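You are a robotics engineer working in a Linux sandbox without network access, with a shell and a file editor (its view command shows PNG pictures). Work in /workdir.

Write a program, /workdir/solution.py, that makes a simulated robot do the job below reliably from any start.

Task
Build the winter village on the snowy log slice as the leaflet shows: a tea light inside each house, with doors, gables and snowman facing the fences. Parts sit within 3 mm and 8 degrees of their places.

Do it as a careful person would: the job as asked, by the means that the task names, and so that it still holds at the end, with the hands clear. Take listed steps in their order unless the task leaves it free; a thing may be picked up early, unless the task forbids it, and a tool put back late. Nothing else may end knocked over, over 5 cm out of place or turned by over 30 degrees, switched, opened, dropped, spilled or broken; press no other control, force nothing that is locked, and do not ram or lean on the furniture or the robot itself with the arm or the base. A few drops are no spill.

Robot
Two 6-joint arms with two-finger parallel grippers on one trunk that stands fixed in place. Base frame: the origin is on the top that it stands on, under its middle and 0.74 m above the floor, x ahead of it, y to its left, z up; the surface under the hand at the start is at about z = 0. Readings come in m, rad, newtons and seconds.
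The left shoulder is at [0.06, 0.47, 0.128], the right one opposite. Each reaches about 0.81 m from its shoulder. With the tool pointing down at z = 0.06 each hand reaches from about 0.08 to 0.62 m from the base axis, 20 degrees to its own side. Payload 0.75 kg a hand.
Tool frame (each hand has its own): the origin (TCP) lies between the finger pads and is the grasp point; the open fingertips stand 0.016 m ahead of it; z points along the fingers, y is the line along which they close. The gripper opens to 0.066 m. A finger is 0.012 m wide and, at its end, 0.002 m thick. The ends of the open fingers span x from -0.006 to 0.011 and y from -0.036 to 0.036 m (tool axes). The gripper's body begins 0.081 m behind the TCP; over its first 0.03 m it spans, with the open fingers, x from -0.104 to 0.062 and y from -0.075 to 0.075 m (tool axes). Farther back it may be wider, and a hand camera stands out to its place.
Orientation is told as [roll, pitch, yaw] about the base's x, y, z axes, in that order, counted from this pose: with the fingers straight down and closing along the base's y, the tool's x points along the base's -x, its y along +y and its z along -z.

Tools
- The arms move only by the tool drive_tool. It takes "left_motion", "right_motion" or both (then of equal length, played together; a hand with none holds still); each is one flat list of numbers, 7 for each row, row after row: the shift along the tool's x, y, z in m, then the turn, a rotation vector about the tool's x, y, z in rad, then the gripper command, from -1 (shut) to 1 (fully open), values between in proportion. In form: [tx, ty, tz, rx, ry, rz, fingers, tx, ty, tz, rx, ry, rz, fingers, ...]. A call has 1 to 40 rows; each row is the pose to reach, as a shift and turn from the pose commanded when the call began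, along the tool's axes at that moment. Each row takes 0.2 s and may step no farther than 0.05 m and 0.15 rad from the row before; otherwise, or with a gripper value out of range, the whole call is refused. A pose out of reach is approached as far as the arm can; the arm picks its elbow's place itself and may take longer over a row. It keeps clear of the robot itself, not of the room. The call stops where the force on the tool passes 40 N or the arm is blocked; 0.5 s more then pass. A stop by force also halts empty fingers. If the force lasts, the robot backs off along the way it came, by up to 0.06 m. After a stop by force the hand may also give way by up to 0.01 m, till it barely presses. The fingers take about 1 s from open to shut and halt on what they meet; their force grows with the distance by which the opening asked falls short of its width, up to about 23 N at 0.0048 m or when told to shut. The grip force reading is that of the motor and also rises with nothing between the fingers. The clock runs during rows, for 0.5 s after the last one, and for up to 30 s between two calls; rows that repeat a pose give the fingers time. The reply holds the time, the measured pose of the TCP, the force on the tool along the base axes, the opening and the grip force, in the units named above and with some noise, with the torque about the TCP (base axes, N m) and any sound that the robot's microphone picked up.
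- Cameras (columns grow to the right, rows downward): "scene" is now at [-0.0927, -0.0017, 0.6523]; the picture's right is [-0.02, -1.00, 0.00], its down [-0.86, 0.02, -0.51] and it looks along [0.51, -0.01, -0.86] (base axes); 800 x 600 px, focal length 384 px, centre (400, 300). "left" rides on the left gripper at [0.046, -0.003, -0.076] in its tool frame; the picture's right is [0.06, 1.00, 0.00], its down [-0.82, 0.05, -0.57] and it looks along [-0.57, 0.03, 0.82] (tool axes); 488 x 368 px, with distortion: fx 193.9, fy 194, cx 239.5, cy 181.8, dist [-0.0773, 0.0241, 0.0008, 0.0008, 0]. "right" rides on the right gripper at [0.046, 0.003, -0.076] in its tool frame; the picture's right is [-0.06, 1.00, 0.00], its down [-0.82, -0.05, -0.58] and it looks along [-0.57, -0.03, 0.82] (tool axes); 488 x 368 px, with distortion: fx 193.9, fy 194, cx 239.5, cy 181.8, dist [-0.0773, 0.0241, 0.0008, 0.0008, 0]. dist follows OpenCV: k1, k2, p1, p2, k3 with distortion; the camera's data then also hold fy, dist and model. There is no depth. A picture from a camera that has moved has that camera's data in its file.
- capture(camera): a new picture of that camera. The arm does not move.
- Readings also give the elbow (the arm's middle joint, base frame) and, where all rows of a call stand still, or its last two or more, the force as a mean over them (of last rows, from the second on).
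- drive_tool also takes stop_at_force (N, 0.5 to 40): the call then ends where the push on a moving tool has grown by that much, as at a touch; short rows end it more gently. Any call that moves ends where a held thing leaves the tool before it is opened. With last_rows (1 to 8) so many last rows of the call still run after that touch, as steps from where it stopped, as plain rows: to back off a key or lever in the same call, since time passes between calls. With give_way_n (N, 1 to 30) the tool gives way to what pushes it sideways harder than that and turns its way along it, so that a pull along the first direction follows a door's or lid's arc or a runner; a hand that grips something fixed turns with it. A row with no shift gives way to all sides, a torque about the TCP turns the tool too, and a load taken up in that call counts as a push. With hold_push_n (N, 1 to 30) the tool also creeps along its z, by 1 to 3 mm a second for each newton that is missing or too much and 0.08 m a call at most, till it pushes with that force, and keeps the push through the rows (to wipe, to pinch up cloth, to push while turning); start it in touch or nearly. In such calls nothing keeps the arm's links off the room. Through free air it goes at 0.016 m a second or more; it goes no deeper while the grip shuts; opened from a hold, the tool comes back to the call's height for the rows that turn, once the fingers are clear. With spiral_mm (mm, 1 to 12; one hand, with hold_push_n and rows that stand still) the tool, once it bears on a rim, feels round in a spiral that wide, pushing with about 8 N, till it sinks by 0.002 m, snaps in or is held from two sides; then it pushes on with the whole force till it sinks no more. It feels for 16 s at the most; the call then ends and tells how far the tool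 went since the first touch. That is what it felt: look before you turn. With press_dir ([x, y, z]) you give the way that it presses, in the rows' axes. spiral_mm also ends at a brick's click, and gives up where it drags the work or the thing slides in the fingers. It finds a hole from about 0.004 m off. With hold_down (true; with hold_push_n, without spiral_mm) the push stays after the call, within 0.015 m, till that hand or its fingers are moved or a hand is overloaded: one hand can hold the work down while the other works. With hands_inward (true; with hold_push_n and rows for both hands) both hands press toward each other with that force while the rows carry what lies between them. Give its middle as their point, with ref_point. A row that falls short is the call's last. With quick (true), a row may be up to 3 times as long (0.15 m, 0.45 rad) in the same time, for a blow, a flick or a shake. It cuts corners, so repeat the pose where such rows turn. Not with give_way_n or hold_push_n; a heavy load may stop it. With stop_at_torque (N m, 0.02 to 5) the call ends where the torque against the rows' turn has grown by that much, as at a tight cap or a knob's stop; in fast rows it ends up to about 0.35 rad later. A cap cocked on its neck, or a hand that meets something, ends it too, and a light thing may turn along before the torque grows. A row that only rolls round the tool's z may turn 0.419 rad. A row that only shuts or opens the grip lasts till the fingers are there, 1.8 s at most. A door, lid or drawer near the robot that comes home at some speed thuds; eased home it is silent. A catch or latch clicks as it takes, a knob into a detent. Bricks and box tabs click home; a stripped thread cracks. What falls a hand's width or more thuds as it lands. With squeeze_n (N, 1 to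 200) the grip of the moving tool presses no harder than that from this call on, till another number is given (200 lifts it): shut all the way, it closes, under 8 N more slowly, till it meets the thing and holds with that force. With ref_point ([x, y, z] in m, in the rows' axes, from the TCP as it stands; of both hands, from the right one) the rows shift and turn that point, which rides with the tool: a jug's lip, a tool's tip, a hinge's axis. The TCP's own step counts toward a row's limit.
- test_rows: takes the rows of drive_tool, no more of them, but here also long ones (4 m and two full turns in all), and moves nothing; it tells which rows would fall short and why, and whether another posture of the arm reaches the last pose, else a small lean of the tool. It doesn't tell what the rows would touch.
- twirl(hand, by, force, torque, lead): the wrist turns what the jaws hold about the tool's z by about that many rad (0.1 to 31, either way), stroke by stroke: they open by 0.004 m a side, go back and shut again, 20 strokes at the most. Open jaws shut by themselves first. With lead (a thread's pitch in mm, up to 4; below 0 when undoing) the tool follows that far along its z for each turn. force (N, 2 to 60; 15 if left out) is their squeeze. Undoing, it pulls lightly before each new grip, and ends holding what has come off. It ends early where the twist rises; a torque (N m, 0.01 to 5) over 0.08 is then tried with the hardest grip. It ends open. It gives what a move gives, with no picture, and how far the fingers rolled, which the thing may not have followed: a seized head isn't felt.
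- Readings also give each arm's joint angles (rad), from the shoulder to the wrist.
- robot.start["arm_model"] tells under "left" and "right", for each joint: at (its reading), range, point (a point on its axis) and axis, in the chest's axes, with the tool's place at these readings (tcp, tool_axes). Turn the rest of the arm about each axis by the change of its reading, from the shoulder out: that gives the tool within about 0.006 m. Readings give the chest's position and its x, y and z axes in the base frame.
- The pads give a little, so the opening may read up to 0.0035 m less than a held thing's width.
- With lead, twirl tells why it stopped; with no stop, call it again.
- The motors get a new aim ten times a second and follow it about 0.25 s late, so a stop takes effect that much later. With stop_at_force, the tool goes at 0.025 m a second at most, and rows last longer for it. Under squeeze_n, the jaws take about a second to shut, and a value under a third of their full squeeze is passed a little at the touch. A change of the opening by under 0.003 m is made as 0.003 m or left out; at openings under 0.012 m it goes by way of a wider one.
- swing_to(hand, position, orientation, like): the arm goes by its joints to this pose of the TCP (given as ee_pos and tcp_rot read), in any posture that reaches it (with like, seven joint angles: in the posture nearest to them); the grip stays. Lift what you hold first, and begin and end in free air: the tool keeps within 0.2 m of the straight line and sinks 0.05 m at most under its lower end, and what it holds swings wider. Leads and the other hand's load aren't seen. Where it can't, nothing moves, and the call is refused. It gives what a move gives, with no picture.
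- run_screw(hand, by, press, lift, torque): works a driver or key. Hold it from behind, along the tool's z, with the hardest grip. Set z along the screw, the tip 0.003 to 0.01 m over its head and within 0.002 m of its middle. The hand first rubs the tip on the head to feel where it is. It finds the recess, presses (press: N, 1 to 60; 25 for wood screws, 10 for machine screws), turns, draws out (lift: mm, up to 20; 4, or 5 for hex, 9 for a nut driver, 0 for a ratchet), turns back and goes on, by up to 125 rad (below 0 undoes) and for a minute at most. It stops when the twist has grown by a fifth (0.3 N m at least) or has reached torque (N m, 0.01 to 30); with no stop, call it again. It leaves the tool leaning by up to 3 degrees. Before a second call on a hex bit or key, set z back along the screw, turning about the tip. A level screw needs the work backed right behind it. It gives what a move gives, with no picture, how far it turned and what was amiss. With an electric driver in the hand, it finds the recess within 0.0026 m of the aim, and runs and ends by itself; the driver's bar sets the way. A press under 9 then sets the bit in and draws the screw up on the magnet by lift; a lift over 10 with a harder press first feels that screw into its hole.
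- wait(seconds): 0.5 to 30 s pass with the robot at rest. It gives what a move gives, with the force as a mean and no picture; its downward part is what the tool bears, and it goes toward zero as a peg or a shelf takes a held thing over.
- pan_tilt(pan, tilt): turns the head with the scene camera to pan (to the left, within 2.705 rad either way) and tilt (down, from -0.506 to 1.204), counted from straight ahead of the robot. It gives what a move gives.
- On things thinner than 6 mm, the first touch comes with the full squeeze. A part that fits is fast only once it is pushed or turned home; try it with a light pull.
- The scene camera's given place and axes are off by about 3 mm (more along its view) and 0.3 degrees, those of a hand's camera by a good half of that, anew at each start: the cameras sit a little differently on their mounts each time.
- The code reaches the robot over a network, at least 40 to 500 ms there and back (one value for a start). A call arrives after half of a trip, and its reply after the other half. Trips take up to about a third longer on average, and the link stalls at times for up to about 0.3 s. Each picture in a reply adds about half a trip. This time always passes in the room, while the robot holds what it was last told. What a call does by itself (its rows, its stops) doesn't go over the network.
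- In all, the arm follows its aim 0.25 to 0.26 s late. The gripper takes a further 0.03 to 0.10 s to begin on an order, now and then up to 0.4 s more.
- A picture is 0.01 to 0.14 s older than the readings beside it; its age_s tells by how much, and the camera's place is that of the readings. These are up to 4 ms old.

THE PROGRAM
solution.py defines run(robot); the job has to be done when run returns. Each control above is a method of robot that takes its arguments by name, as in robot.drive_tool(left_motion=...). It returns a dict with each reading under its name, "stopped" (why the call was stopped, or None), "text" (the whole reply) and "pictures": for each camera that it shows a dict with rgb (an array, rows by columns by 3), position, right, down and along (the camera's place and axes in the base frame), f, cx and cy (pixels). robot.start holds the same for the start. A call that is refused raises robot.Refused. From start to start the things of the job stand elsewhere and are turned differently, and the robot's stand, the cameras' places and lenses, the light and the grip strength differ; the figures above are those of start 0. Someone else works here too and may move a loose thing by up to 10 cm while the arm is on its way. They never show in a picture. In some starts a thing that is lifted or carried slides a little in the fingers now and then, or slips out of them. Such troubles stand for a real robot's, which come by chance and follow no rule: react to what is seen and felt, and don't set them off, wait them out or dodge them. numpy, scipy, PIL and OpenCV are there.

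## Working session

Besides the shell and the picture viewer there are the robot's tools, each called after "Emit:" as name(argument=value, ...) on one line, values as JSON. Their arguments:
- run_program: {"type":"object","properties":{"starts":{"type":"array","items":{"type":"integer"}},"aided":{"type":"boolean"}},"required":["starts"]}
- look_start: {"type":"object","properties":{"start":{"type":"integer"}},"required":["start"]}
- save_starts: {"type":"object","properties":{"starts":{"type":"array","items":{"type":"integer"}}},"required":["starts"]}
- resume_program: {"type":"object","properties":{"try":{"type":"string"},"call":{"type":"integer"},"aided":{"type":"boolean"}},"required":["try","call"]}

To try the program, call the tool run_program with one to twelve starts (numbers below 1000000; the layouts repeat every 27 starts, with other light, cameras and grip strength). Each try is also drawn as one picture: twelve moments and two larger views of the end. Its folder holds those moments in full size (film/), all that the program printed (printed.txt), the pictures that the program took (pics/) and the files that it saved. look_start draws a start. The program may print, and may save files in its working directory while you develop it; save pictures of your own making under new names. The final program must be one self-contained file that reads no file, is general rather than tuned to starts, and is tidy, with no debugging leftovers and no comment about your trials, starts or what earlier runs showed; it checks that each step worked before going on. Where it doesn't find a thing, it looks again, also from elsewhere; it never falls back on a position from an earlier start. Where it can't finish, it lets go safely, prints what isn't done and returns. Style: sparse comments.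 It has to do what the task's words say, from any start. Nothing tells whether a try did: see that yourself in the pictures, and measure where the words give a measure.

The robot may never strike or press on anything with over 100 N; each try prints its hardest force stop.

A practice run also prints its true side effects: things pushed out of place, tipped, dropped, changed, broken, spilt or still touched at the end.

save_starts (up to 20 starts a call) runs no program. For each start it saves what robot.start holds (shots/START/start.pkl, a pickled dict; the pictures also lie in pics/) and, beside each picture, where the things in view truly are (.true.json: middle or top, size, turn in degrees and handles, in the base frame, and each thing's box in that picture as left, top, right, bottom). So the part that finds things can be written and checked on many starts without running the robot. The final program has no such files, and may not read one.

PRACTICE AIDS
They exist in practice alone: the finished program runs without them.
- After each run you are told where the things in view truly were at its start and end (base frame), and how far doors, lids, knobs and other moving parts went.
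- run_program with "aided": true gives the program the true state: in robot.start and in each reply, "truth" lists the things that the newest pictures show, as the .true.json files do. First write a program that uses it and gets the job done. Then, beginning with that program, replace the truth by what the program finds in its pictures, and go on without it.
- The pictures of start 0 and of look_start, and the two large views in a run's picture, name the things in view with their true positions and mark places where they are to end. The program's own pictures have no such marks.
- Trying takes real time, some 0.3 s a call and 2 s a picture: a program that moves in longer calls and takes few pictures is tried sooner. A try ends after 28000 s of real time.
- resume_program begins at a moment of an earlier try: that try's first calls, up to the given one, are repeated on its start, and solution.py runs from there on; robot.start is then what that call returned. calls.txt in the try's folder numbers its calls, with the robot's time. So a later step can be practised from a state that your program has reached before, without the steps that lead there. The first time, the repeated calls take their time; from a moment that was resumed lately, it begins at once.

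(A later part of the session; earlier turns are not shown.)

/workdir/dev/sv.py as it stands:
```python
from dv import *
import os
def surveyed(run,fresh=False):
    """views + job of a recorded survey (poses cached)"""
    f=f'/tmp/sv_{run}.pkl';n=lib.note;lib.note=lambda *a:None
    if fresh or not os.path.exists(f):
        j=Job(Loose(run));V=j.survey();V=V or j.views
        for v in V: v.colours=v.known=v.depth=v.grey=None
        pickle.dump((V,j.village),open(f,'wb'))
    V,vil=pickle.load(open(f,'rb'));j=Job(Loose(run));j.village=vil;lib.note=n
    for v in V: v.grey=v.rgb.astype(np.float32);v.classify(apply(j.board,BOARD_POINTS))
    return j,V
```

```bash
cd /workdir; cat src/h_job.py; cat build.py dev/rec.py dev/lg.sh dev/ov.py
```

```text
# ---------------------------------------------------------------- the job

# Target (x, y on the hand's own side), distance, heading and pitch of the looks around.
TOUR = np.array([(330, 0, 270, -30, 10), (330, 20, 250, -110, 20), (320, 30, 240, 55, 0), (380, 340, 280, 90, 18),
                 (380, 320, 300, 0, 25), (370, 300, 290, -85, 28), (330, 320, 280, -175, 15), (170, 230, 260, -130, 10)])
HOVER, PRESS, PECKS, PATIENCE = 4, 9, 7, 10


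class Job:
    def __init__(self, robot):
        self.robot, self.scene = robot, Scene()
        self.arms = [Arm(robot, 'left'), Arm(robot, 'right')]
        self.busy, self.head = None, None
        self.troubles, self.detours = Counter(), Counter()

    # Getting about

    def travel(self, arm, q, relief=None):
        relief = relief or self.scene.relief()
        if self.busy not in (None, arm):
            self.park(self.busy, relief)
        self.busy = arm
        arm.follow(route(arm, q, relief))

    def park(self, arm, relief=None):
        self.travel(arm, arm.joints(shift([300, 430 * arm.side, 220]) @ pose(POINTING_DOWN)), relief)
        self.busy = None

    # Looking

    def hand_view(self, arm):
        picture = self.robot.capture(camera=arm.name)['pictures'][arm.name]
        view = View(picture, arm.camera(), [apply(arm.tool(), both(FINGER.quads, arm.width))])
        view.classify(BOARD_POINTS, arm.tint)
        if arm.held:
            arm.held.T = arm.tool() @ arm.held.in_hand
        return view

    def head_view(self):
        picture = self.robot.capture(camera='scene')['pictures']['scene']
        view = View(picture, camera_pose(picture) if self.head is None else self.head)
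        view.classify(BOARD_POINTS)
        if self.head is None:
            align_camera(view, self.scene.slice() + FURNITURE, spread(8, 8, 8, 1, 1, 1))
            self.head = view.T
        return view

    def tour(self, arm, relief, vary):
        """Pictures from all around one side. The first tour also calibrates the arm."""
        views = []
        for x, y, distance, heading, pitch in TOUR + vary * RANDOM.standard_normal(TOUR.shape) * [50, 50, 15, 25, 6]:
            q = arm.joints(arm.looking([x, y * arm.side, 30], distance + np.arange(0, 121, 20), heading * DEG * arm.side, pitch * DEG))
            q = q[relief.passable(arm, q)]
            if len(q):
                self.travel(arm, q[0], relief)
                views.append(self.hand_view(arm))
                if arm.held:
                    views[-1].block(apply(arm.held.T, arm.held.mesh.solid))
                if arm.tint is None:
                    doubt = 4 / len(views) + .3
                    seen = align_camera(views[-1], self.scene.slice() + FURNITURE, spread(*[3 * doubt] * 3, *[doubt] * 3))
                    arm.calibrate(views[-1].T, seen)
        if arm.tint is None:
            arm.tint = unit(np.median([view.tint for view in views], 0))
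        return views

    def survey(self, vary):
        high = Relief(np.maximum(self.scene.relief().heights, 115))
        for arm in sorted(self.arms, key=lambda arm: arm is not self.busy):
            self.park(arm)
        views = [self.head_view()]
        self.scene.find_village(views)
        high = Relief(np.maximum(self.scene.relief().heights, 115))
        for arm in self.arms:
            views += self.tour(arm, high, vary)
            self.park(arm, high)
        for arm in self.arms:
            if arm.held:
                arm.held.T = arm.tool() @ arm.held.in_hand
        self.scene.update(views)

    def look_at(self, part, arm):
        """Corrects a part's pose by a new picture, which has to show it about where it was."""
        view, lean = self.hand_view(arm), .05 if part.upright else 2
        T, share, due = self.scene.refit(part, [view], spread(2, 2, .5 if part.upright else 1.5, lean, lean, 3))
        note('look', part.kind, offset(part.T, T, part.mesh.centre) / spread(1, 1, 1, 1, 1, 1), share, due, view, [(part.mesh, T)], self.scene.bodies(part))
        if share < .3 and due > 8:
            self.scene.forget(part)
            raise Setback(f'the {part.kind} is no longer where it was')
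        part.T = T
        return view

    def inspect(self, part, spot, side):
        """A close picture of a spot on a part, from a new place as far to the given side as can be."""
        scene, options = self.scene, []
        relief, spot, side = scene.relief(), point(part.T, spot), part.T[:3, :3] @ side
        distance, heading, pitch = np.mgrid[130:260:40, 0:360:20, -10:46:18].reshape(3, -1)
        for arm in self.arms:
            q = arm.joints(arm.looking(spot, distance, heading * DEG, pitch * DEG))
            q = q[relief.passable(arm, q)]
            if len(q):
                eyes = arm.camera(q)[:, :3, 3]
                hidden = cast(np.concatenate([apply(shift(-spot) @ T, m.solid) for m, T in scene.bodies(part)]), eyes - spot)[0] < 1
                score = unit(eyes - spot) @ side - norm(eyes - spot) / 500 - hidden + .2 * (arm is self.busy)
                score -= .4 * sum(norm(eyes - view.T[:3, 3]) < 60 for view in part.views)
                options.append((score.max(), arm, q[score.argmax()]))
        if not options:
            raise Setback(f'no place to look at the {part.kind} from')
        _, arm, q = max(options, key=lambda option: option[0])
        self.travel(arm, q, relief)
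        view = self.look_at(part, arm)
        for body in scene.bodies(part)[:-2]:
            view.explain(*body)
        return view

    def orient(self, part):
        """Finds which way a house's door or the snowman's nose points, looking from more sides till it is plain."""
        if part.family == 'house':
            flip = shift(part.mesh.centre) @ turn(X, np.pi) @ shift(-part.mesh.centre)
            turns = turn(Z, np.arange(4) * np.pi / 2)
            turns, spot, side, margin = np.r_[turns, flip @ turns], [-24, 0, 18], -X, 150
        else:
            turns, spot, side, margin = turn(Z, np.arange(60) * 6 * DEG), [-12, 0, 42], unit(1.5 * Z - X), 25
            part.views = [self.inspect(part, spot, side)]
        for looks in range(5):
            scores = np.array([likeness(part.mesh, part.T @ T, part.views) for T in turns])
            best = turns[scores.argmax()]
            rivals = np.trace(inv(best) @ turns, axis1=1, axis2=2) < 3.7
            part.T, scores = part.T @ best, scores - scores.max()
            note('orient', part.kind, scores[rivals].max(), part.T)
            if scores[rivals].max() < -margin or looks == 4:
                break
            other = inv(best) @ turns[rivals][scores[rivals].argmax()] if looks % 2 else np.eye(4)
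            part.views.append(self.inspect(part, point(other, spot), other[:3, :3] @ side))
        part.oriented = True

    def check_hold(self, arm):
        """Measures how the part sits in the fingers; it may have slid since it was taken."""
        view, part, tool = self.hand_view(arm), arm.held, arm.tool()
        others, pads = self.scene.bodies(part), tool @ shift(PAD)

        def fit(start, sigma, widths):
            T = refine([(part.mesh, start)], [view], sigma, pads, others, widths)[0] @ start
            return np.divide(*agreement([(part.mesh, T)], [view], others)), T

        taken = tool @ part.as_taken
        share, T = fit(taken, spread(.7, .5, .5, .7, .7, 1), CLOSE[1:])
        fits = [fit(taken, spread(3, 1, 4, 3, 10, 3), (6, *CLOSE))]
        if max(share, fits[0][0]) < .4:
            slides = RANDOM.standard_normal((1500, 6)) * spread(5, 1, 6, 4, 25, 6)
            starts = pads @ from_twist(slides) @ inv(pads) @ taken
            fits += [fit(start, spread(3, 1, 3, 3, 8, 3), CLOSE) for start in starts[np.argsort(-evidence(part.mesh, starts, [view]))[:10]]]
        slid_share, slid = max(fits, key=lambda f: f[0])
        note('hold', part.kind, twist(inv(pads) @ T @ inv(taken) @ pads) / spread(1, 1, 1, 1, 1, 1), share, twist(inv(pads) @ slid @ inv(taken) @ pads) / spread(1, 1, 1, 1, 1, 1), slid_share, arm.width, view, [(part.mesh, T if slid_share < share + .1 else slid)], others)
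        if arm.width < 1 or max(share, slid_share) < .25:
            raise Setback(f'the {part.kind} is not in the fingers as it was')
        if slid_share > share + .1:
            T, part.as_taken = slid, rigid(inv(tool) @ slid)
        part.T, part.in_hand = T, rigid(inv(tool) @ T)
        return view

    def sight(self, view, index):
        """Fits the village, and the part that this step builds on, to a picture."""
        scene, under = self.scene, STEPS[index][2]
        share = scene.fit_village([view], spread(1.5, 1.5, .7, .2, .2, .5))
        note('village', twist(scene.village) / spread(1, 1, 1, 1, 1, 1), share)
        if share < .35:
            raise Setback('the log slice is no longer where it was')
        if under is not None:
            scene.built[under].T = scene.refit(scene.built[under], [view], spread(.4, .4, .2, .2, .2, .6), CLOSE[1:])[0]

    # Handling

    def pick(self, plan):
        arm, part = plan.arm, plan.part
        arm.opening = max(plan.opening, 14)
        self.travel(arm, arm.joints(backed(part.T @ plan.grasp, APPROACH)))
        self.look_at(part, arm)
        arm.glide(backed(part.T @ plan.grasp, 20))
        arm.settle(backed(part.T @ plan.grasp, 20), PAD, spread(1.5, 1.5, 5, 2, 2, 2), 2)
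        self.look_at(part, arm)
        goal = part.T @ plan.grasp
        arm.glide(backed(goal, 1.5), 8)
        arm.settle(goal, PAD, spread(.9, .9, 1, 1.5, 1.5, 1.5), 4)
        arm.grip(0, squeeze_n=part.squeeze)
        missed = twist(inv(arm.tool() @ shift(PAD)) @ goal @ shift(PAD))
        note('grip', part.kind, missed / spread(1, 1, 1, 1, 1, 1), arm.width, plan.width)
        if not -6 < arm.width - plan.width < 3 or arm.width < 1:
            raise Setback(f'the fingers did not close on the {part.kind}')
        arm.held = part
        part.in_hand = part.as_taken = shift(PAD) @ from_twist(missed * [1, 0, 1, 0, 1, 0]) @ shift(-PAD) @ inv(plan.grasp)
        arm.glide(shift(25 * Z) @ arm.tool(), 8)
        self.check_hold(arm)

    def lower(self, arm, foot, height, depth):
        """Lowers a point of the tool to a height and on till it is stopped. Returns how far below that height it got.
        The shoulder alone closes the gap, as the other joints jerk; farther down the wrist keeps the way straight."""
        J, start = arm.jacobian(foot)[:3], arm.q
        gap, drop, sink = point(arm.tool(), foot)[2] - height, np.eye(6)[1] / -J[2, 1], np.zeros(6)
        sink[[1, 4]] = np.linalg.lstsq(J[:, [1, 4]], -Z, rcond=None)[0]
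        first = arm.aim - arm.slack() + friction(start) * np.eye(6)[1]
        asked = reached = -gap
        while asked - reached < .8 * PRESS and reached < depth + 6:
            end = max(reached, 0) + PRESS + 1
            path = np.linspace(asked, end, 2 + int((end - asked) / 3))[1:, None]
            within = np.maximum(path - CHAMFER, 0)
            lead = np.sign(sink) * friction(start) * np.eye(6)[4] * (within > 0)
            arm.send(first + (gap + path - within) * drop + within * sink + lead, touching=True)
            asked, reached = end, height - point(arm.tool(), foot)[2]
            note('lower', gap, asked, reached, point(arm.tool(), foot) - point(arm.tool(start), foot), (arm.q - start) * 1000)
        arm.relax()
        return reached

    def let_go(self, arm, opening):
        part = arm.held
        part.T = arm.tool() @ part.in_hand
        arm.grip(max(opening, 14))
        arm.held = part.in_hand = None
        arm.glide(backed(arm.tool(), 15), 5)
        arm.glide(backed(arm.tool(), 30))

    def set_down(self, plan):
        arm, part = plan.arm, plan.part
        self.travel(arm, arm.joints(shift(25 * Z) @ plan.target @ inv(part.in_hand)))
        self.check_hold(arm)
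        foot = point(part.in_hand, apply(plan.target, part.mesh.corners)[:, 2].argmin() * 0 * Z)
        goal = shift(6 * Z) @ plan.target @ inv(part.in_hand)
        arm.glide(goal, 8)
        arm.settle(goal, foot, spread(3, 3, 2, 1, 1, 3), 2)
        self.lower(arm, foot, plan.target[2, 3], 10)
        self.let_go(arm, plan.release)
        part.T = fitted(part.mesh, part.T, [self.hand_view(arm)], self.scene.bodies(part), self.scene.ground)[0]
        part.views, part.oriented = [self.look_at(part, arm)], part.symmetry > 1

    def insert(self, plan, index):
        scene, arm, part = self.scene, plan.arm, plan.part
        spin, depth = inv(scene.seat(index)[0]) @ plan.target, scene.seat(index)[1]

        def aim(height):
            return scene.seat(index)[0] @ spin @ shift((depth + height) * Z) @ inv(part.in_hand)

        def descend(height, tolerance):
            arm.glide(aim(height + 1.5), 8)
            arm.settle(aim(height), part.in_hand[:3, 3], tolerance, 3)

        self.travel(arm, arm.joints(aim(40 if part.family == 'house' else 25)))
        self.sight(self.check_hold(arm), index)
        if part.family == 'house':
            descend(17, spread(1.2, 1.2, 3, 1, 1, 1))
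        for peck in range(PECKS):
            descend(HOVER, spread(1.2, 1.2, 1.5, .8, .8, .8 if part.symmetry < 24 else 3))
            self.sight(self.check_hold(arm), index)
            foot, exact = part.in_hand[:3, 3], part.family in ('house', 'roof', 'tower', 'spire', 'fence')
            left = arm.settle(aim(0), foot, spread(.4, .4, .4, 1.5, 1.5, .5 if exact else 3), 5, hovering=True)
            reached = self.lower(arm, foot, point(aim(0), foot)[2], depth)
            self.sight(self.check_hold(arm), index)
            off = twist(inv(scene.seat(index)[0] @ spin) @ part.T)
            note('PECK', part.kind, peck, left / spread(1, 1, 1, 1, 1, 1), reached, depth, twist(inv(scene.seat(index)[0]) @ part.T @ inv(spin)) / spread(1, 1, 1, 1, 1, 1))
            if depth - off[2] > min(depth - 1.5, 3.5):
                break
        else:
            raise Setback(f'the {part.kind} does not go in')
        self.let_go(arm, plan.release)
        view = self.hand_view(arm)
        self.sight(view, index)
        seat = scene.seat(index)[0] @ spin
        T, share, _ = scene.refit(part, [view], spread(1, 1, 3, 2, 2, 2))
        part.T = seat
        part.T, seated, _ = scene.refit(part, [view], spread(.3, .3, .2, .3, .3, 1), CLOSE[1:])
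        note('PLACED', part.kind, twist(inv(seat) @ T) / spread(1, 1, 1, 1, 1, 1), share, twist(inv(seat) @ part.T) / spread(1, 1, 1, 1, 1, 1), seated, view, [part.body], scene.bodies(part))
        scene.built[index] = part

    # Deciding

    def plan(self, part, index):
        """The way to the part's seat or, where that is awkward, to a place from which it can be taken better."""
        relief, troubles = self.scene.relief(part), self.troubles[index]
        seats = self.scene.seat(index)[0] @ turn(Z, np.arange(part.symmetry) * 2 * np.pi / part.symmetry)
        plan = Plan(self.arms, part, seats, troubles * RANDOM.uniform(0, 2, len(seats)), relief)
        plan.final = True
        if plan.cost > 9 or not part.oriented:
            places, later = resting_poses(part, relief)
            detour = Plan(self.arms, part, places, later + 5 * self.detours[index], relief, plan.cost if part.oriented else 60)
            plan = detour if detour.arm or not part.oriented else plan
        return plan

    def advance(self, index):
        """Takes the part for a step, or goes on with the one in hand."""
        kind = STEPS[index][0]
        parts = [arm.held for arm in self.arms if arm.held] or [p for p in self.scene.loose() if p.kind == kind]
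        if not parts:
            raise Setback(f'the {kind} is not to be seen')
        for part in parts:
            if not part.oriented and (part.family == 'house' or part.T[2, 2] > .7) and part.in_hand is None:
                self.orient(part)
        plan = min((self.plan(part, index) for part in parts), key=lambda plan: plan.cost if plan.arm else np.inf)
        if not plan.arm:
            raise Setback(f'no way to bring the {kind} to its place')
        note('PLAN', index, kind, plan.cost, plan.final, plan.arm.name, plan.opening, plan.release, plan.part.T @ plan.grasp @ pose(POINTING_DOWN), plan.target @ plan.grasp @ pose(POINTING_DOWN))
        if not plan.arm.held:
            self.pick(plan)
        elif plan.final:
            self.insert(plan, index)
        else:
            self.detours[index] += 1
            self.set_down(plan)

    def withdraw(self, arm):
        """Gets the hand clear after a setback."""
        if arm.held and arm.width < 1:
            self.scene.forget(arm.held)
            arm.held = None
        if not arm.held and arm.opening < 14:
            arm.grip(max(arm.width + 12, 14))
        arm.follow([raised(arm, arm.q, 50)], 10)

    def unbuilt(self):
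        return [i for i in ORDER if i not in self.scene.built]

    def work(self):
        stale, checked = True, False
        while self.unbuilt() or not checked:
            index = min(self.unbuilt(), default=len(STEPS))
            try:
                if stale or not self.unbuilt():
                    self.survey(self.troubles[index] > 1)
                    stale, checked = False, True
                else:
                    checked = False
                    self.advance(index)
            except Setback as setback:
                print('Setback:', setback)
                stale = True
                self.troubles[index] += 1
                if self.busy:
                    self.withdraw(self.busy)
                if self.troubles[index] > PATIENCE:
                    return


ORDER = range(len(STEPS))


def run(robot):
    job = Job(robot)
    job.work()
    for index in job.unbuilt():
        print(f'Not done: the {STEPS[index][0]} ({STEPS[index][1]}).')
import sys, glob, re
src=''.join(open(f).read() for f in sorted(glob.glob('/workdir/src/[a-z]_*.py'))).rstrip()+'\n'
open('/workdir/dev/lib.py','w').write(src+'\ndef note(*a): print(*a)\n')
mode=sys.argv[1] if len(sys.argv)>1 else ''
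if mode=='final':
    src=re.sub(r'(?m)^ *note\(.*\n','',src);open('/workdir/solution.py','w').write(src)
elif mode:
    open('/workdir/solution.py','w').write(src+open('/workdir/dev/rec.py').read()+(open(f'/workdir/dev/{mode}.py').read() if mode!='dev' else ''))
print(src.count('\n'),'lines')

import sys as _sys, pickle as _pickle, time as _time, traceback as _tb, shutil as _sh
_LOG=[]
def _draw(v,bodies,others=(),c=None,r=None,n=240,gain=1.25,dots=True):
    """zoomed overlay about body 0"""
    m,T=bodies[0];P=apply(inv(v.T),point(T,m.centre)[None] if c is None else np.array([c],float))[0]
    uv=v.pixels(P);r=(r or m.radius*1.15)*v.f/max(P[2],20);k=n/2/r
    s=-1 if v.f<300 else 1
    A=np.array([[s*k,0,n/2-s*k*uv[0]],[0,s*k,n/2-s*k*uv[1]]])
    im=np.clip(cv2.warpAffine(v.rgb*(.6+.4*v.free[...,None]),A,(n,n),flags=cv2.INTER_CUBIC)*gain,0,255).astype(np.uint8)
    if dots:
        C=Contour(v,list(bodies),list(others),2)
        if len(C.P):
            w=C.errors(np.eye(4),.8)[3]
            for u,a in zip(C.uv@A[:,:2].T+A[:,2],w): cv2.circle(im,tuple((u*8).astype(int)),7,(0,255,0) if a>.5 else (255,0,255),-1,cv2.LINE_AA,3)
    return im
def note(*a):
    a=list(a)
    for i,x in enumerate(a):
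        if isinstance(x,View):
            import os;os.makedirs('ov',exist_ok=True);im=_draw(x,a[i+1],a[i+2],n=260,r=a[i+1][0][0].radius*1.35);cv2.putText(im,f'{len(_LOG)} {a[0]}',(3,14),0,.5,(255,255,0),1)
            cv2.imwrite(f'ov/{len(_LOG):04d}_{a[0]}.jpg',im[...,::-1]);a=a[:i];break
    def f(x):
        if isinstance(x,np.ndarray) and x.shape==(4,4): return f"<{x[0,3]:.1f} {x[1,3]:.1f} {x[2,3]:.1f} yaw {yaw_of(x)/DEG:.1f} tilt {tilt_of(x)/DEG:.1f}>"
        if isinstance(x,np.ndarray): return '['+' '.join(f'{v:.1f}' for v in x.ravel())+']'
        return f'{x:.2f}' if isinstance(x,(float,np.floating)) else x
    print(f'[{len(_LOG)}]',*map(f,a))
class _Rec:
    def __init__(s,r):
        s._r=r;s.Refused=r.Refused;s.start=r.start;s.f=open('rec.pkl','wb');s.put('start',{},r.start,0)
    def put(s,n,k,r,dt):
        _pickle.dump((n,k,r,dt),s.f);s.f.flush();_LOG.append(dt)
    def __getattr__(s,n):
        def call(**k):
            t=_time.time()
            try: r=getattr(s._r,n)(**k)
            except s._r.Refused as e: s.put(n,k,str(e),0);raise
            s.put(n,k,r,_time.time()-t);return r
        return call
_main=globals().get('run')
def run(robot):
    out=_sys.stdout;_sys.stdout=open('log.txt','w',buffering=1);np.set_printoptions(precision=2,suppress=True,linewidth=200);t=_time.time()
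    try: _sh.copy('/workdir/solution.py','prog.py')
    except Exception: pass
    try: _main(_Rec(robot))
    except Exception: _tb.print_exc(file=_sys.stdout)
    print('END calls',len(_LOG),'wall',round(_time.time()-t),'in calls',round(sum(_LOG)));_sys.stdout=out
    print(''.join(open('log.txt').readlines()[-2:]))
#!/bin/bash
# usage: lg.sh run pattern
grep -E "${2:-PECK|PLACED|Setback|Error|END}" /workdir/runs/$1/log.txt | cut -c1-${3:-170}
import sys,glob,cv2,numpy as np
run=sys.argv[1];lo=int(sys.argv[2]) if len(sys.argv)>2 else 0;hi=int(sys.argv[3]) if len(sys.argv)>3 else 10**6;tag=sys.argv[4] if len(sys.argv)>4 else ''
F=[f for f in sorted(glob.glob(f'/workdir/runs/{run}/ov/*{tag}*.jpg')) if lo<=int(f.split('/')[-1][:4])<=hi]
I=[cv2.imread(f) for f in F];n=min(6,len(I));I+=[I[0]*0]*(-len(I)%n)
cv2.imwrite('/workdir/pics/ov.jpg',np.vstack([np.hstack(I[i:i+n]) for i in range(0,len(I),n)]));print(len(F))
```

View /workdir/start0/pics/000_scene.png

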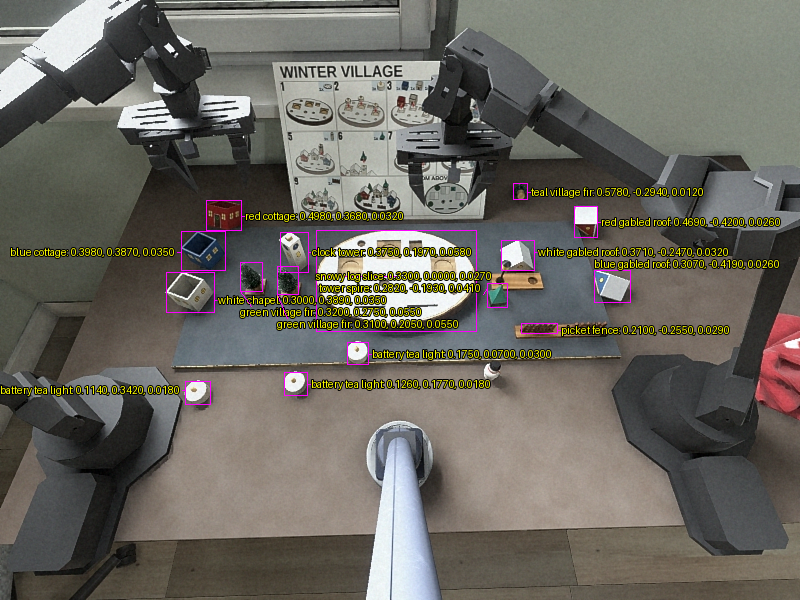

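```bash
cd /workdir; ls runs | tail -8; dev/lg.sh 012_start1 'PECK|PLACED|Setback|Error|END|lower|PLAN|grip' 200 | head -150
```

```text
009_start8
010_start1
010_start2
011_start1
011_start2
012_start1
012_start2
012_start3
[38] PLAN 0 tea light 2.59 True left 57.00 49.00 <239.6 288.3 41.5 yaw -73.8 tilt 0.0> <349.8 85.5 61.5 yaw -59.9 tilt 0.0>
[45] grip tea light [-0.1 0.3 -0.6 -0.2 -0.0 0.1] 33.80 35
[47] PLAN 0 tea light 1.38 True left 34.80 48.80 <238.6 289.3 61.7 yaw -75.0 tilt 0.7> <350.0 85.5 61.0 yaw -59.9 tilt 0.9>
[53] lower 4.28 10 7.05 [-0.3 0.2 -11.3] [-0.6 22.5 2.0 0.9 -10.5 -1.1]
[54] lower 4.28 17.05 7.57 [0.4 -0.3 -11.9] [-0.0 22.7 3.4 0.7 -16.1 -0.6]
[56] PECK tea light 0 [-0.1 -0.1 -0.0 -0.4 -0.5 0.1] 7.57 4 [0.8 -0.8 -3.2 0.9 0.6 -0.1]
[60] PLACED tea light [-0.6 0.3 -2.3 -0.1 0.2 -0.0] 0.79 [0.0 -0.1 -0.2 -0.1 -0.1 -0.0] 0.77
[60] PLAN 1 tea light 3.03 True left 57.00 49.00 <115.1 242.0 29.8 yaw -155.5 tilt 7.5> <389.3 11.3 62.5 yaw -59.9 tilt 7.5>
[67] grip tea light [-0.2 0.6 -0.2 -0.1 0.1 0.1] 33.80 35
[69] PLAN 1 tea light 1.52 True left 34.80 48.80 <114.3 244.7 51.5 yaw -155.0 tilt 7.8> <388.6 12.2 63.1 yaw -59.9 tilt 7.5>
[75] lower 3.72 10 5.45 [-0.0 -0.2 -9.2] [0.5 14.6 4.1 -1.9 -11.6 1.2]
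[76] lower 3.72 15.45 5.65 [0.1 -0.3 -9.4] [0.5 15.3 3.4 -1.9 -11.7 1.2]
[78] PECK tea light 0 [0.3 0.1 -0.0 -0.6 -1.1 -0.1] 5.65 4 [0.1 -0.5 -0.3 -0.2 0.6 0.1]
[82] PLACED tea light [-0.4 0.3 -1.8 0.6 -0.3 -0.1] 0.73 [-0.1 0.6 -0.2 0.1 -0.1 -0.1] 0.73
[82] PLAN 2 tea light 4.41 True left 57.00 49.00 <135.0 322.3 29.8 yaw -164.9 tilt 22.5> <345.8 -92.3 62.1 yaw -60.0 tilt 22.5>
[89] grip tea light [-0.0 -0.3 -0.9 -0.9 0.2 -0.1] 33.80 35
[91] PLAN 2 tea light 2.28 True left 34.80 48.80 <134.8 321.3 50.5 yaw -165.7 tilt 22.9> <345.7 -92.0 61.9 yaw -59.5 tilt 20.9>
[101] lower 4.82 10 5.38 [-0.6 0.2 -10.2] [-1.1 17.3 -1.0 1.4 -4.1 -2.6]
[102] lower 4.82 15.38 6.38 [-0.0 -0.5 -11.2] [-0.7 22.3 -7.0 1.2 -3.1 -2.0]
[104] PECK tea light 0 [-0.4 -0.2 -0.0 -1.4 -0.6 -0.2] 6.38 4 [0.1 -0.1 0.0 1.9 0.5 0.3]
[108] PLACED tea light [-0.3 -0.4 -2.2 0.3 0.6 0.1] 0.75 [-0.8 -0.9 -0.5 -0.0 0.0 0.0] 0.71
[108] PLAN 3 red house 2.78 True left 66.00 62.00 <398.8 390.7 56.6 yaw 76.7 tilt 0.0> <348.9 85.5 80.9 yaw -90.0 tilt 0.1>
[115] grip red house [-0.3 -1.8 -1.5 0.8 0.2 0.3] 47.40 48
[117] PLAN 3 red house 1.40 True left 48.40 62.40 <395.6 390.3 79.9 yaw 77.3 tilt 1.6> <348.9 85.5 79.5 yaw -90.1 tilt 1.0>
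[124] lower 3.54 10 2.63 [0.2 -0.7 -6.2] [0.5 13.2 -0.5 -2.1 -6.7 0.9]
[126] PECK red house 0 [0.3 0.3 0.0 -0.4 -0.2 0.3] 2.63 6 [0.5 -1.3 4.0 -0.9 -0.5 -0.1]
[134] lower 4.82 10 5.99 [-0.8 -0.1 -10.8] [-0.2 23.4 -1.3 -2.4 -5.0 -5.1]
[135] lower 4.82 15.99 6.99 [-0.8 -0.3 -11.8] [0.7 25.0 -0.6 -4.7 -7.2 -3.7]
[137] PECK red house 1 [-0.1 -0.1 -0.0 -0.3 -0.4 -0.2] 6.99 6 [-0.1 -1.1 -0.3 0.2 -0.0 0.7]
[141] PLACED red house [0.1 -0.7 0.3 -0.0 -0.1 0.6] 0.81 [0.0 -0.5 0.2 0.1 -0.0 0.6] 0.81
[141] PLAN 4 white house 3.20 True left 66.00 62.00 <395.9 297.7 56.8 yaw 13.8 tilt 7.5> <388.6 11.5 81.7 yaw -90.0 tilt 7.5>
[148] grip white house [-0.2 -0.5 -1.6 0.1 0.0 -0.3] 47.40 48
[150] PLAN 4 white house 1.75 True left 48.40 62.40 <393.8 299.7 79.2 yaw 13.7 tilt 7.7> <388.7 11.3 80.2 yaw -90.2 tilt 7.2>
[162] lower -0.03 10.03 1.83 [0.4 -0.3 -1.8] [0.5 1.7 3.1 -0.5 -5.9 -4.2]
[164] PECK white house 0 [0.8 0.8 0.0 0.2 -0.4 0.3] 1.83 6 [-0.4 0.4 5.8 0.5 -0.1 0.3]
[170] lower 1.92 10 5.25 [0.0 -0.1 -7.2] [0.9 12.6 0.7 -2.2 -5.9 0.2]
[171] lower 1.92 15.25 6.05 [0.2 -0.5 -8.0] [0.9 13.7 1.5 -2.9 -8.5 0.5]
[173] PECK white house 1 [0.4 -0.1 -0.0 0.6 -0.6 0.1] 6.05 6 [0.2 -0.7 0.6 -0.2 0.2 -0.1]
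[177] PLACED white house [0.3 -0.4 0.6 -0.1 -0.3 -0.0] 0.74 [0.1 -0.4 0.3 -0.0 -0.1 -0.0] 0.74
[177] PLAN 5 blue house 5.03 True left 66.00 62.00 <278.8 354.6 53.6 yaw -49.0 tilt 30.0> <347.4 -85.3 77.6 yaw 90.2 tilt 29.9>
[185] grip blue house [-0.1 -0.0 -0.6 0.2 -0.3 -0.1] 47.40 48
[187] PLAN 5 blue house 2.29 True left 48.40 62.40 <277.0 355.3 78.1 yaw -49.0 tilt 30.9> <347.3 -85.7 77.1 yaw 90.0 tilt 30.1>
[199] lower -0.87 10.87 2.43 [-0.3 -1.0 -1.6] [0.3 4.5 -2.1 -5.6 -1.8 3.3]
[201] PECK blue house 0 [-0.2 0.0 0.0 -0.3 -0.2 0.1] 2.43 6 [-0.5 -0.3 3.9 0.4 0.1 0.2]
[206] lower 7.17 10 0.70 [0.9 -2.0 -7.9] [0.5 15.2 -0.4 -7.0 -14.4 6.6]
[208] PECK blue house 1 [0.3 -0.0 -0.0 -0.7 -0.5 0.3] 0.70 6 [1.1 -1.7 5.7 2.0 -0.1 0.0]
[217] lower 1.73 10 1.15 [-0.0 -0.7 -2.9] [0.1 4.9 1.5 -4.2 -6.2 -2.9]
[219] PECK blue house 2 [-0.4 -0.1 0.0 -0.0 -0.4 0.0] 1.15 6 [-0.6 0.2 4.5 0.2 0.7 0.4]
[227] lower 7.64 10 0.92 [-0.7 0.1 -8.6] [-1.3 14.4 -0.8 0.8 -3.1 -3.2]
[229] PECK blue house 3 [-1.4 1.3 0.2 -0.3 0.1 0.0] 0.92 6 [1.4 -2.0 5.3 0.2 -0.4 0.4]
[237] lower 4.56 10 0.68 [0.4 -0.2 -5.2] [-0.2 10.8 -4.1 2.0 -1.1 -1.4]
[239] PECK blue house 4 [-0.1 0.1 0.0 0.2 0.1 0.1] 0.68 6 [0.9 -0.6 4.9 -0.4 -0.3 -0.1]
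[243] lower 5.52 10 1.01 [0.6 0.6 -6.5] [1.4 10.7 0.2 -0.7 -3.1 -3.2]
[245] PECK blue house 5 [0.3 0.0 -0.0 -0.4 -0.4 0.4] 1.01 6 [1.3 0.1 6.1 0.3 0.5 -0.2]
[251] lower 1.89 10 1.79 [-0.7 -0.6 -3.7] [-0.1 6.7 0.1 -5.6 -2.9 2.7]
[253] PECK blue house 6 [-0.3 0.2 0.0 -0.1 -0.3 -0.1] 1.79 6 [0.0 -1.0 4.2 -0.4 0.4 0.2]
Setback: the blue house does not go in
[291] PLAN 5 blue house 2.52 True left 48.40 62.40 <300.0 428.0 221.1 yaw 0.1 tilt 0.9> <347.0 -87.4 75.8 yaw 89.4 tilt 32.2>
[305] lower 4.24 10 5.12 [-1.7 2.1 -9.4] [0.8 11.1 6.8 -4.3 0.1 3.1]
[306] lower 4.24 15.12 5.46 [-1.7 1.0 -9.7] [2.3 14.7 2.7 -11.8 0.1 9.2]
[308] PECK blue house 0 [-0.6 -0.1 0.0 -0.4 0.1 -0.1] 5.46 6 [-0.6 2.4 0.9 2.9 0.1 -0.2]
[312] PLACED blue house [-0.6 1.0 0.5 0.9 -0.6 -0.1] 0.85 [-0.7 0.3 0.1 -0.1 -0.3 -0.2] 0.85
[312] PLAN 6 red roof 5.24 True right 66.00 65.00 <398.8 -368.8 36.1 yaw -21.1 tilt 30.4> <349.5 79.0 99.9 yaw -89.2 tilt 30.3>
[320] grip red roof [0.4 0.3 -2.2 -0.2 -0.4 -0.2] 50.20 51.00
[322] PLAN 6 red roof 2.77 True right 51.20 65.20 <396.0 -368.4 56.4 yaw -21.1 tilt 31.3> <349.3 79.9 97.4 yaw -89.1 tilt 30.2>
[331] lower -1.63 11.63 3.67 [1.3 1.4 -2.0] [-0.7 3.8 1.9 2.6 -12.0 2.9]
[333] PECK red roof 0 [0.2 -0.3 0.0 0.2 0.5 -0.2] 3.67 6 [0.8 1.1 3.0 -0.7 -0.5 -0.4]
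[342] lower 4.20 10 3.81 [0.6 1.6 -8.0] [0.3 12.0 5.4 4.7 -16.8 -5.1]
[343] lower 4.20 13.81 3.82 [0.6 1.5 -8.0] [0.7 11.8 5.5 2.8 -16.7 -5.5]
[345] PECK red roof 1 [-0.7 1.1 -0.0 -0.4 -0.8 -0.0] 3.82 6 [1.6 0.8 2.1 0.5 0.5 -0.4]
[349] PLACED red roof [-1.3 -0.8 1.4 -0.3 0.2 -0.4] 0.61 [-1.1 -0.6 0.2 -0.2 0.0 -0.2] 0.58
[349] PLAN 7 white roof 4.25 True right 66.00 65.00 <421.6 -259.9 37.9 yaw 79.8 tilt 14.8> <389.3 6.0 101.1 yaw -89.8 tilt 14.9>
[356] grip white roof [0.3 -0.7 -0.5 0.1 -0.0 -0.2] 50.20 51.00
[358] PLAN 7 white roof 2.34 True right 51.20 65.20 <420.6 -260.8 63.5 yaw 79.7 tilt 15.5> <389.0 5.7 100.4 yaw -89.7 tilt 15.0>
[371] lower 6.67 10 4.73 [0.9 0.7 -11.4] [-1.5 20.2 0.3 3.6 -9.1 -4.3]
[372] lower 6.67 14.73 4.91 [1.0 1.1 -11.6] [-1.5 19.7 2.2 4.1 -12.7 -4.6]
[374] PECK white roof 0 [1.1 0.5 -0.1 0.3 -0.6 -0.1] 4.91 6 [0.3 0.8 1.0 -0.3 0.6 -0.1]
[378] PLACED white roof [-0.2 -0.5 0.8 -0.2 0.0 0.0] 0.73 [-0.2 -0.3 0.1 -0.1 0.0 -0.0] 0.72
[378] PLAN 8 blue roof 2.83 True right 66.00 65.00 <308.0 -394.7 38.9 yaw -6.7 tilt 0.3> <346.7 -90.6 103.1 yaw 90.1 tilt 0.3>
[385] grip blue roof [-0.7 0.0 -1.0 -0.2 -0.2 0.5] 50.20 51.00
[387] PLAN 8 blue roof 1.40 True right 51.20 65.20 <306.2 -395.4 63.1 yaw -6.3 tilt 0.6> <347.0 -91.1 102.1 yaw 90.4 tilt 1.3>
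[398] lower 0.24 10 14.15 [0.1 1.5 -14.4] [1.1 30.8 -1.7 1.4 -10.8 0.4]
[400] PECK blue roof 0 [-0.0 0.5 -0.0 0.6 -0.4 -0.1] 14.15 6 [-1.4 1.4 -8.3 -4.8 0.8 0.2]
[404] PLACED blue roof [-0.4 -1.0 1.1 -1.5 -0.2 0.4] 0.68 [-0.4 -0.9 0.3 -0.7 0.1 0.5] 0.66
[404] PLAN 9 tower 4.70 True left 48.00 40.00 <425.2 188.7 85.8 yaw -89.9 tilt 22.3> <397.1 -36.1 107.0 yaw 90.1 tilt 22.5>
[412] grip tower [-0.4 1.4 -2.5 -1.1 -0.6 -0.2] 25.40 26
[414] PLAN 9 tower 2.56 True left 26.40 40.40 <424.1 189.1 106.6 yaw -90.1 tilt 23.0> <396.5 -37.5 104.7 yaw 90.0 tilt 22.4>
[423] lower 4.09 10 4.31 [0.2 -1.5 -8.4] [-0.6 13.2 3.4 -2.3 -13.1 -2.0]
[424] lower 4.09 14.31 4.60 [-0.0 -1.5 -8.7] [-0.1 14.1 2.8 -4.2 -12.1 -0.8]
[426] PECK tower 0 [0.1 0.1 -0.0 -0.7 0.0 -0.0] 4.60 10 [-0.6 -2.7 5.8 0.9 0.2 0.4]
[430] PLACED tower [-3.0 0.1 -0.9 -0.3 1.9 0.6] 0.61 [-0.1 0.1 -0.1 -0.3 -0.1 0.4] 0.63
[430] PLAN 10 spire 3.78 True right 51.00 43.00 <368.8 -193.0 30.7 yaw 15.6 tilt 15.2> <397.3 -48.1 136.3 yaw -89.4 tilt 15.1>
Setback: the spire is no longer where it was
[471] PLAN 10 spire 28.49 False right 51.00 43.00 <400.6 -265.1 37.4 yaw -72.6 tilt 30.8> <402.8 -464.3 26.4 yaw 80.0 tilt 32.0>
[478] grip spire [-0.3 0.6 -1.2 -0.3 0.6 -0.1] 28.50 29
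[480] PLAN 10 spire 22.13 False right 29.50 43.50 <399.0 -265.4 60.3 yaw -72.1 tilt 32.9> <402.6 -463.4 25.4 yaw 80.8 tilt 32.7>
[484] lower 5.51 10 4.41 [-0.9 1.8 -9.9] [5.1 28.2 1.0 5.0 -12.4 0.1]
[485] lower 5.51 14.41 5.92 [-0.6 1.8 -11.4] [3.9 34.0 0.2 8.9 -13.5 -5.8]
[491] PLAN 10 spire 9.38 True right 51.00 43.00 <402.0 -469.9 26.0 yaw 81.9 tilt 57.8> <396.6 -52.2 129.1 yaw -89.4 tilt 52.6>
[498] grip spire [-1.5 -1.2 -1.0 0.3 -0.3 0.2] 28.50 29
[500] PLAN 10 spire 3.20 True right 29.50 43.50 <403.0 -466.8 45.9 yaw 81.4 tilt 60.6> <396.5 -51.4 128.9 yaw -89.9 tilt 45.3>
[511] lower 2.98 10 7.74 [0.4 0.5 -10.7] [-0.3 21.3 0.4 6.3 -3.0 -6.5]
[512] lower 2.98 17.74 8.41 [1.6 0.8 -11.4] [-2.2 24.1 1.4 16.2 -6.6 -18.6]
[514] PECK spire 0 [0.9 0.2 -0.0 0.0 -0.9 -0.0] 8.41 6.50 [0.6 -1.1 -1.0 1.3 0.6 0.2]
[518] PLACED spire [-0.6 0.2 -1.5 -0.5 -0.7 0.1] 0.69 [-0.4 0.3 -0.0 -0.2 -0.1 0.1] 0.68
[518] PLAN 11 green fir 5.64 True left 56.00 48.00 <478.6 388.3 50.3 yaw -100.5 tilt 45.0> <408.6 71.6 71.1 yaw -134.9 tilt 44.9>
[525] grip green fir [-1.1 1.8 -1.4 0.0 0.1 0.7] 34.70 34
[527] PLAN 11 green fir 3.26 True left 35.70 49.70 <475.5 387.7 72.7 yaw -98.7 tilt 45.1> <408.7 71.8 68.8 yaw -134.4 tilt 45.6>
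[537] lower 1.93 10 8.22 [-1.1 -1.1 -10.2] [-2.3 22.8 -4.9 -2.2 -3.0 1.4]
[538] lower 1.93 18.22 10.12 [-0.6 -1.7 -12.1] [-2.4 26.3 -4.8 -3.4 -8.0 0.1]
[540] PECK green fir 0 [0.5 -0.6 -0.1 0.1 0.5 1.3] 10.12 10 [-1.4 -1.3 0.2 0.1 0.7 -0.9]
[544] PLACED green fir [-0.5 -1.2 0.3 -0.7 -0.1 -1.4] 0.45 [-0.1 -0.1 0.1 -0.1 -0.1 0.1] 0.44
[544] PLAN 12 green fir 3.17 True left 56.00 48.00 <310.9 203.3 51.4 yaw -126.6 tilt 15.1> <293.7 113.3 72.7 yaw -0.1 tilt 15.2>
[551] grip green fir [0.2 0.3 -2.0 -0.1 0.2 -0.6] 35.30 34
[553] PLAN 12 green fir 1.65 True left 36.30 50.30 <307.8 203.4 73.4 yaw -125.0 tilt 15.4> <295.3 113.6 70.4 yaw 0.0 tilt 16.1>
[563] lower 0.79 10 7.99 [1.3 0.3 -8.8] [1.2 21.1 1.0 5.8 -10.8 3.8]
[564] lower 0.79 17.99 11.37 [1.9 0.4 -12.2] [2.9 29.8 0.2 6.0 -14.5 7.0]
[565] lower 0.79 21.37 19.21 [0.6 0.9 -20.0] [2.3 49.0 -1.2 3.0 -16.2 5.4]
[567] PECK green fir 0 [0.1 -0.0 0.0 0.6 0.4 -0.5] 19.21 10 [0.2 -0.0 -9.5 1.3 0.3 -0.1]
[571] PLACED green fir [-1.1 0.2 0.2 -0.8 1.6 1.0] 0.44 [-0.0 -0.2 0.1 -0.1 -0.0 0.3] 0.47
[571] PLAN 13 teal fir 3.18 True right 50.00 42.00 <281.1 -287.0 50.1 yaw 115.5 tilt 15.0> <287.2 -107.8 70.5 yaw 0.1 tilt 15.3>
[581] grip teal fir [-0.6 -0.2 1.3 -0.4 -0.0 -0.4] 27.30 28
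[583] PLAN 13 teal fir 1.61 True right 28.30 42.30 <278.6 -287.8 73.6 yaw 114.5 tilt 15.2> <286.3 -107.8 71.5 yaw 15.4 tilt 15.3>
[590] lower 4.30 10 3.46 [2.0 1.2 -7.8] [-1.3 19.0 0.8 -6.1 -16.2 2.6]
[591] lower 4.30 13.46 13.13 [2.6 -3.4 -17.4] [-5.8 39.7 3.5 -9.5 -13.0 1.8]
[592] lower 4.30 23.13 20.67 [4.5 -3.0 -25.0] [-11.0 59.1 1.3 -7.2 -24.2 -0.2]
[594] PECK teal fir 0 [-0.2 -0.0 0.0 0.6 0.1 0.7] 20.67 10 [1.6 0.5 -0.3 -2.1 26.8 -0.9]
[598] PLACED teal fir [0.9 -0.0 3.7 27.6 -1.2 -1.8] 0.67 [0.1 0.1 -0.0 0.0 -0.0 -0.0] 0.23
[598] PLAN 14 lamp 2.53 True right 37.00 29.00 <322.9 -203.6 84.3 yaw 41.1 tilt 0.2> <314.5 -28.1 106.5 yaw 60.3 tilt 0.5>
[606] grip lamp [-0.0 -0.8 -0.8 0.2 -0.6 0.2] 15.50 15
[608] PLAN 14 lamp 1.50 True right 16.50 30.50 <321.0 -203.8 105.9 yaw 41.3 tilt 0.7> <316.6 -29.5 105.6 yaw 15.3 tilt 2.4>
[619] lower -0.61 10.61 9.35 [0.4 0.5 -8.7] [0.2 12.0 8.5 -0.7 -15.5 0.3]
[620] lower -0.61 19.35 13.06 [0.3 0.5 -12.4] [0.4 18.7 9.3 -0.7 -18.9 0.4]
[621] lower -0.61 23.06 19.08 [-0.4 -0.1 -18.5] [0.6 30.3 9.7 -0.0 -20.2 0.3]
[623] PECK lamp 0 [0.3 0.4 -0.1 -0.9 -1.2 -0.5] 19.08 10 [1.4 0.1 -9.0 -0.7 1.2 0.4]
[627] PLACED lamp [1.4 1.9 -3.9 1.4 -1.1 0.5] 0.63 [-0.2 -0.4 -0.0 0.3 -0.1 -0.1] 0.63
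[631] PLAN 15 snowman 3.74 True right 34.40 26.40 <175.0 -115.2 77.2 yaw -147.6 tilt 14.9> <308.8 21.9 98.7 yaw 0.2 tilt 15.0>
[638] grip snowman [-0.3 -0.3 -1.1 -0.1 -0.2 0.3] 17.40 12.40
Setback: the fingers did not close on the snowman
[677] PLAN 13 teal fir 4.81 True right 50.00 42.00 <302.3 -110.9 70.3 yaw 26.1 tilt 20.4> <283.2 -106.7 69.3 yaw -14.9 tilt 37.5>
[686] grip teal fir [0.5 0.3 -1.4 0.6 0.3 -0.1] 27.30 28
[688] PLAN 13 teal fir 2.20 True right 28.30 42.30 <302.7 -110.9 96.0 yaw 25.3 tilt 20.9> <284.2 -107.0 68.6 yaw -15.1 tilt 37.4>
[695] lower 3.71 10 8.43 [0.1 -1.4 -12.1] [0.3 29.8 1.0 -6.1 -5.2 2.1]
[696] lower 3.71 18.43 11.46 [-0.5 -1.5 -15.2] [3.6 35.6 5.4 -12.6 -9.9 2.9]
[697] lower 3.71 21.46 13.58 [-0.5 -1.3 -17.3] [3.5 42.0 3.2 -12.6 -10.4 1.8]
[699] PECK teal fir 0 [0.1 -0.1 0.0 -0.8 0.6 2.8] 13.58 10 [1.1 0.1 -3.4 -0.4 -0.2 -1.8]
[703] PLACED teal fir [0.1 -0.5 -0.1 -0.4 -0.0 -2.4] 0.63 [-0.0 -0.1 0.0 -0.0 0.0 0.0] 0.61
[703] PLAN 15 snowman 5.54 True right 34.40 26.40 <175.3 -115.4 77.2 yaw -141.6 tilt 15.0> <308.0 21.6 97.8 yaw 0.4 tilt 15.6>
[714] grip snowman [-0.4 0.0 0.3 -0.1 -0.3 -0.2] 16.40 12.40
Setback: the fingers did not close on the snowman
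```

```bash
cd /workdir; cat dev/f6.py dev/dv.py dev/p1.py; cat runs/012_start1/calls.txt | tail -5; ls runs/012_start1
```

```text
from dv import *
import sys
def series(run,name):
    L=record(run);a=Arm(Replay(run),name);C=forward(a.shoulder,a.q);out=[];qp=a.q
    for i,(n,k,r,dt) in enumerate(L):
        if n=='drive_tool' and name+'_motion' in k and not isinstance(r,str):
            rows=np.reshape(k[name+'_motion'],(-1,7));C=rigid(C@from_twist(np.r_[rows[-1,:3]*1000,rows[-1,3:6]]));a.read(r)
            J=a.jacobian(np.zeros(3));w=np.r_[r[name+'_wrist_force'],r[name+'_torque']];tau=J[:3].T@w[:3]/1000+J[3:].T@w[3:]
            out.append((i,inverse(a.shoulder,C),a.q,tau,len(rows)))
    return [np.array(x) for x in zip(*out)]
if __name__=='__main__':
    L=record('012_start3');print(L[87][2]['text'].split('\n')[-3:])
    I,A,Q,T,N=series('012_start1','left');np.set_printoptions(precision=1,linewidth=200,formatter={'float':lambda x:f'{x:6.1f}'})
    for n in range(len(I)):
        if 208<=I[n]<=237: print(I[n],N[n],'dq',(Q[n]-Q[n-1])*1e3,'aim-q',(A[n]-Q[n])*1e3,'tau*100',T[n]*100)
import pickle,json,glob,time
import lib
from lib import *
from viz import save,grid,lab,camT,start,truth,lastrun
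np.set_printoptions(precision=2,suppress=True,linewidth=170)
def mm(T): T=T.copy();T[:3,3]*=1000;return T
def draw(v,bodies,others=(),c=None,r=None,n=240,gain=1.25,dots=True):
    """zoomed overlay about body 0"""
    m,T=bodies[0];P=apply(inv(v.T),point(T,m.centre)[None] if c is None else np.array([c],float))[0]
    uv=v.pixels(P);r=(r or m.radius*1.15)*v.f/max(P[2],20);k=n/2/r
    s=-1 if v.f<300 else 1
    A=np.array([[s*k,0,n/2-s*k*uv[0]],[0,s*k,n/2-s*k*uv[1]]])
    im=np.clip(cv2.warpAffine(v.rgb*(.6+.4*v.free[...,None]),A,(n,n),flags=cv2.INTER_CUBIC)*gain,0,255).astype(np.uint8)
    if dots:
        C=Contour(v,list(bodies),list(others),2)
        if len(C.P):
            w=C.errors(np.eye(4),.8)[3]
            for u,a in zip(C.uv@A[:,:2].T+A[:,2],w): cv2.circle(im,tuple((u*8).astype(int)),7,(0,255,0) if a>.5 else (255,0,255),-1,cv2.LINE_AA,3)
    return im
def show(T): return f"{T[:3,3].round(1)} yaw {yaw_of(T)/DEG:.1f} tilt {tilt_of(T)/DEG:.1f}"
NAME={'battery tea light':'tea light','red cottage':'red house','blue cottage':'blue house','white chapel':'white house','red gabled roof':'red roof','blue gabled roof':'blue roof','white gabled roof':'white roof','clock tower':'tower','tower spire':'spire','green village fir':'green fir','teal village fir':'teal fir','picket fence':'fence','snowman':'snowman','street lamp':'lamp'}
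def tpose(t):
    n=NAME[t['name']];m=MESHES[n]
    return n,shift(np.array(t['centre'])*1e3)@turn(Z,(t['yaw']+90)*DEG)@shift([0,0,-m.centre[2]])
def record(run):
    L=[]
    with open(f'/workdir/runs/{run}/rec.pkl','rb') as f:
        while True:
            try: L.append(pickle.load(f))
            except Exception: return L
class Done(BaseException): pass
class Replay:
    class Refused(Exception): pass
    def __init__(s,run): s.L=record(run);s.start=s.L[0][2];s.i=1
    def __getattr__(s,n):
        def call(**k):
            if s.i>=len(s.L): raise Done('end')
            m,kk,r,dt=s.L[s.i]
            if m!=n: raise Done(f'diverged at {s.i}: {n} vs {m}')
            s.i+=1
            if isinstance(r,str): raise s.Refused(r)
            return r
        return call
class Loose(Replay):
    def capture(s,camera):
        while s.i<len(s.L) and s.L[s.i][0]!='capture': s.i+=1
        if s.i>=len(s.L): raise Done('end')
        s.i+=1;return s.L[s.i-1][2]
    def drive_tool(s,**k):
        i=s.i
        while i<len(s.L) and s.L[i][0]!='capture': i+=1
        while s.L[i-1][0]=='capture': i-=1
        return s.L[i-1][2]
from sv import *
import sys
for s in map(int,sys.argv[1:]):
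    j=Job(Loose(f'009_start{s}'));sc=j.scene;sc.parts=[Part(k,T) for k,T in pickle.load(open(f'/tmp/found{s}.pkl','rb'))];o=[];t=time.time()
    for p in sc.parts: p.oriented=p.family!='snowman' or p.T[2,2]>.7
    for i,st in enumerate(STEPS):
      for rep in range(4):
        p=min((j.plan(part,i) for part in sc.loose() if part.kind==st[0]),key=lambda p:p.cost if p.arm else 1e9);f=lambda T:180-tilt_of(T)/DEG
        if p.cost>6 or rep: o.append(f"{st[0]}:{p.cost:.1f}"+(f" {p.arm.name[0]} {f(p.part.T@p.grasp):.0f}/{f(p.target@p.grasp):.0f} +{p.opening-p.width:.0f}/{p.release-p.width:.0f}" +('' if p.final else ' DOWN '+show(p.target)) if p.arm else ' NONE'))
        if p.final or not p.arm: break
        p.part.T=p.target;j.detours[i]+=1;p.part.oriented=True
      p.part.T=sc.seat(i)[0];sc.built[i]=p.part
    print(s,round(time.time()-t),' | '.join(o))
755 1069.1 s drive_tool
756 1070.0 s drive_tool
757 1071.8 s drive_tool
758 1072.8 s drive_tool
759 1075.1 s drive_tool
calls.txt
film
film.png
log.txt
ov
pics
printed.txt
prog.py
rec.pkl
solution.py
```

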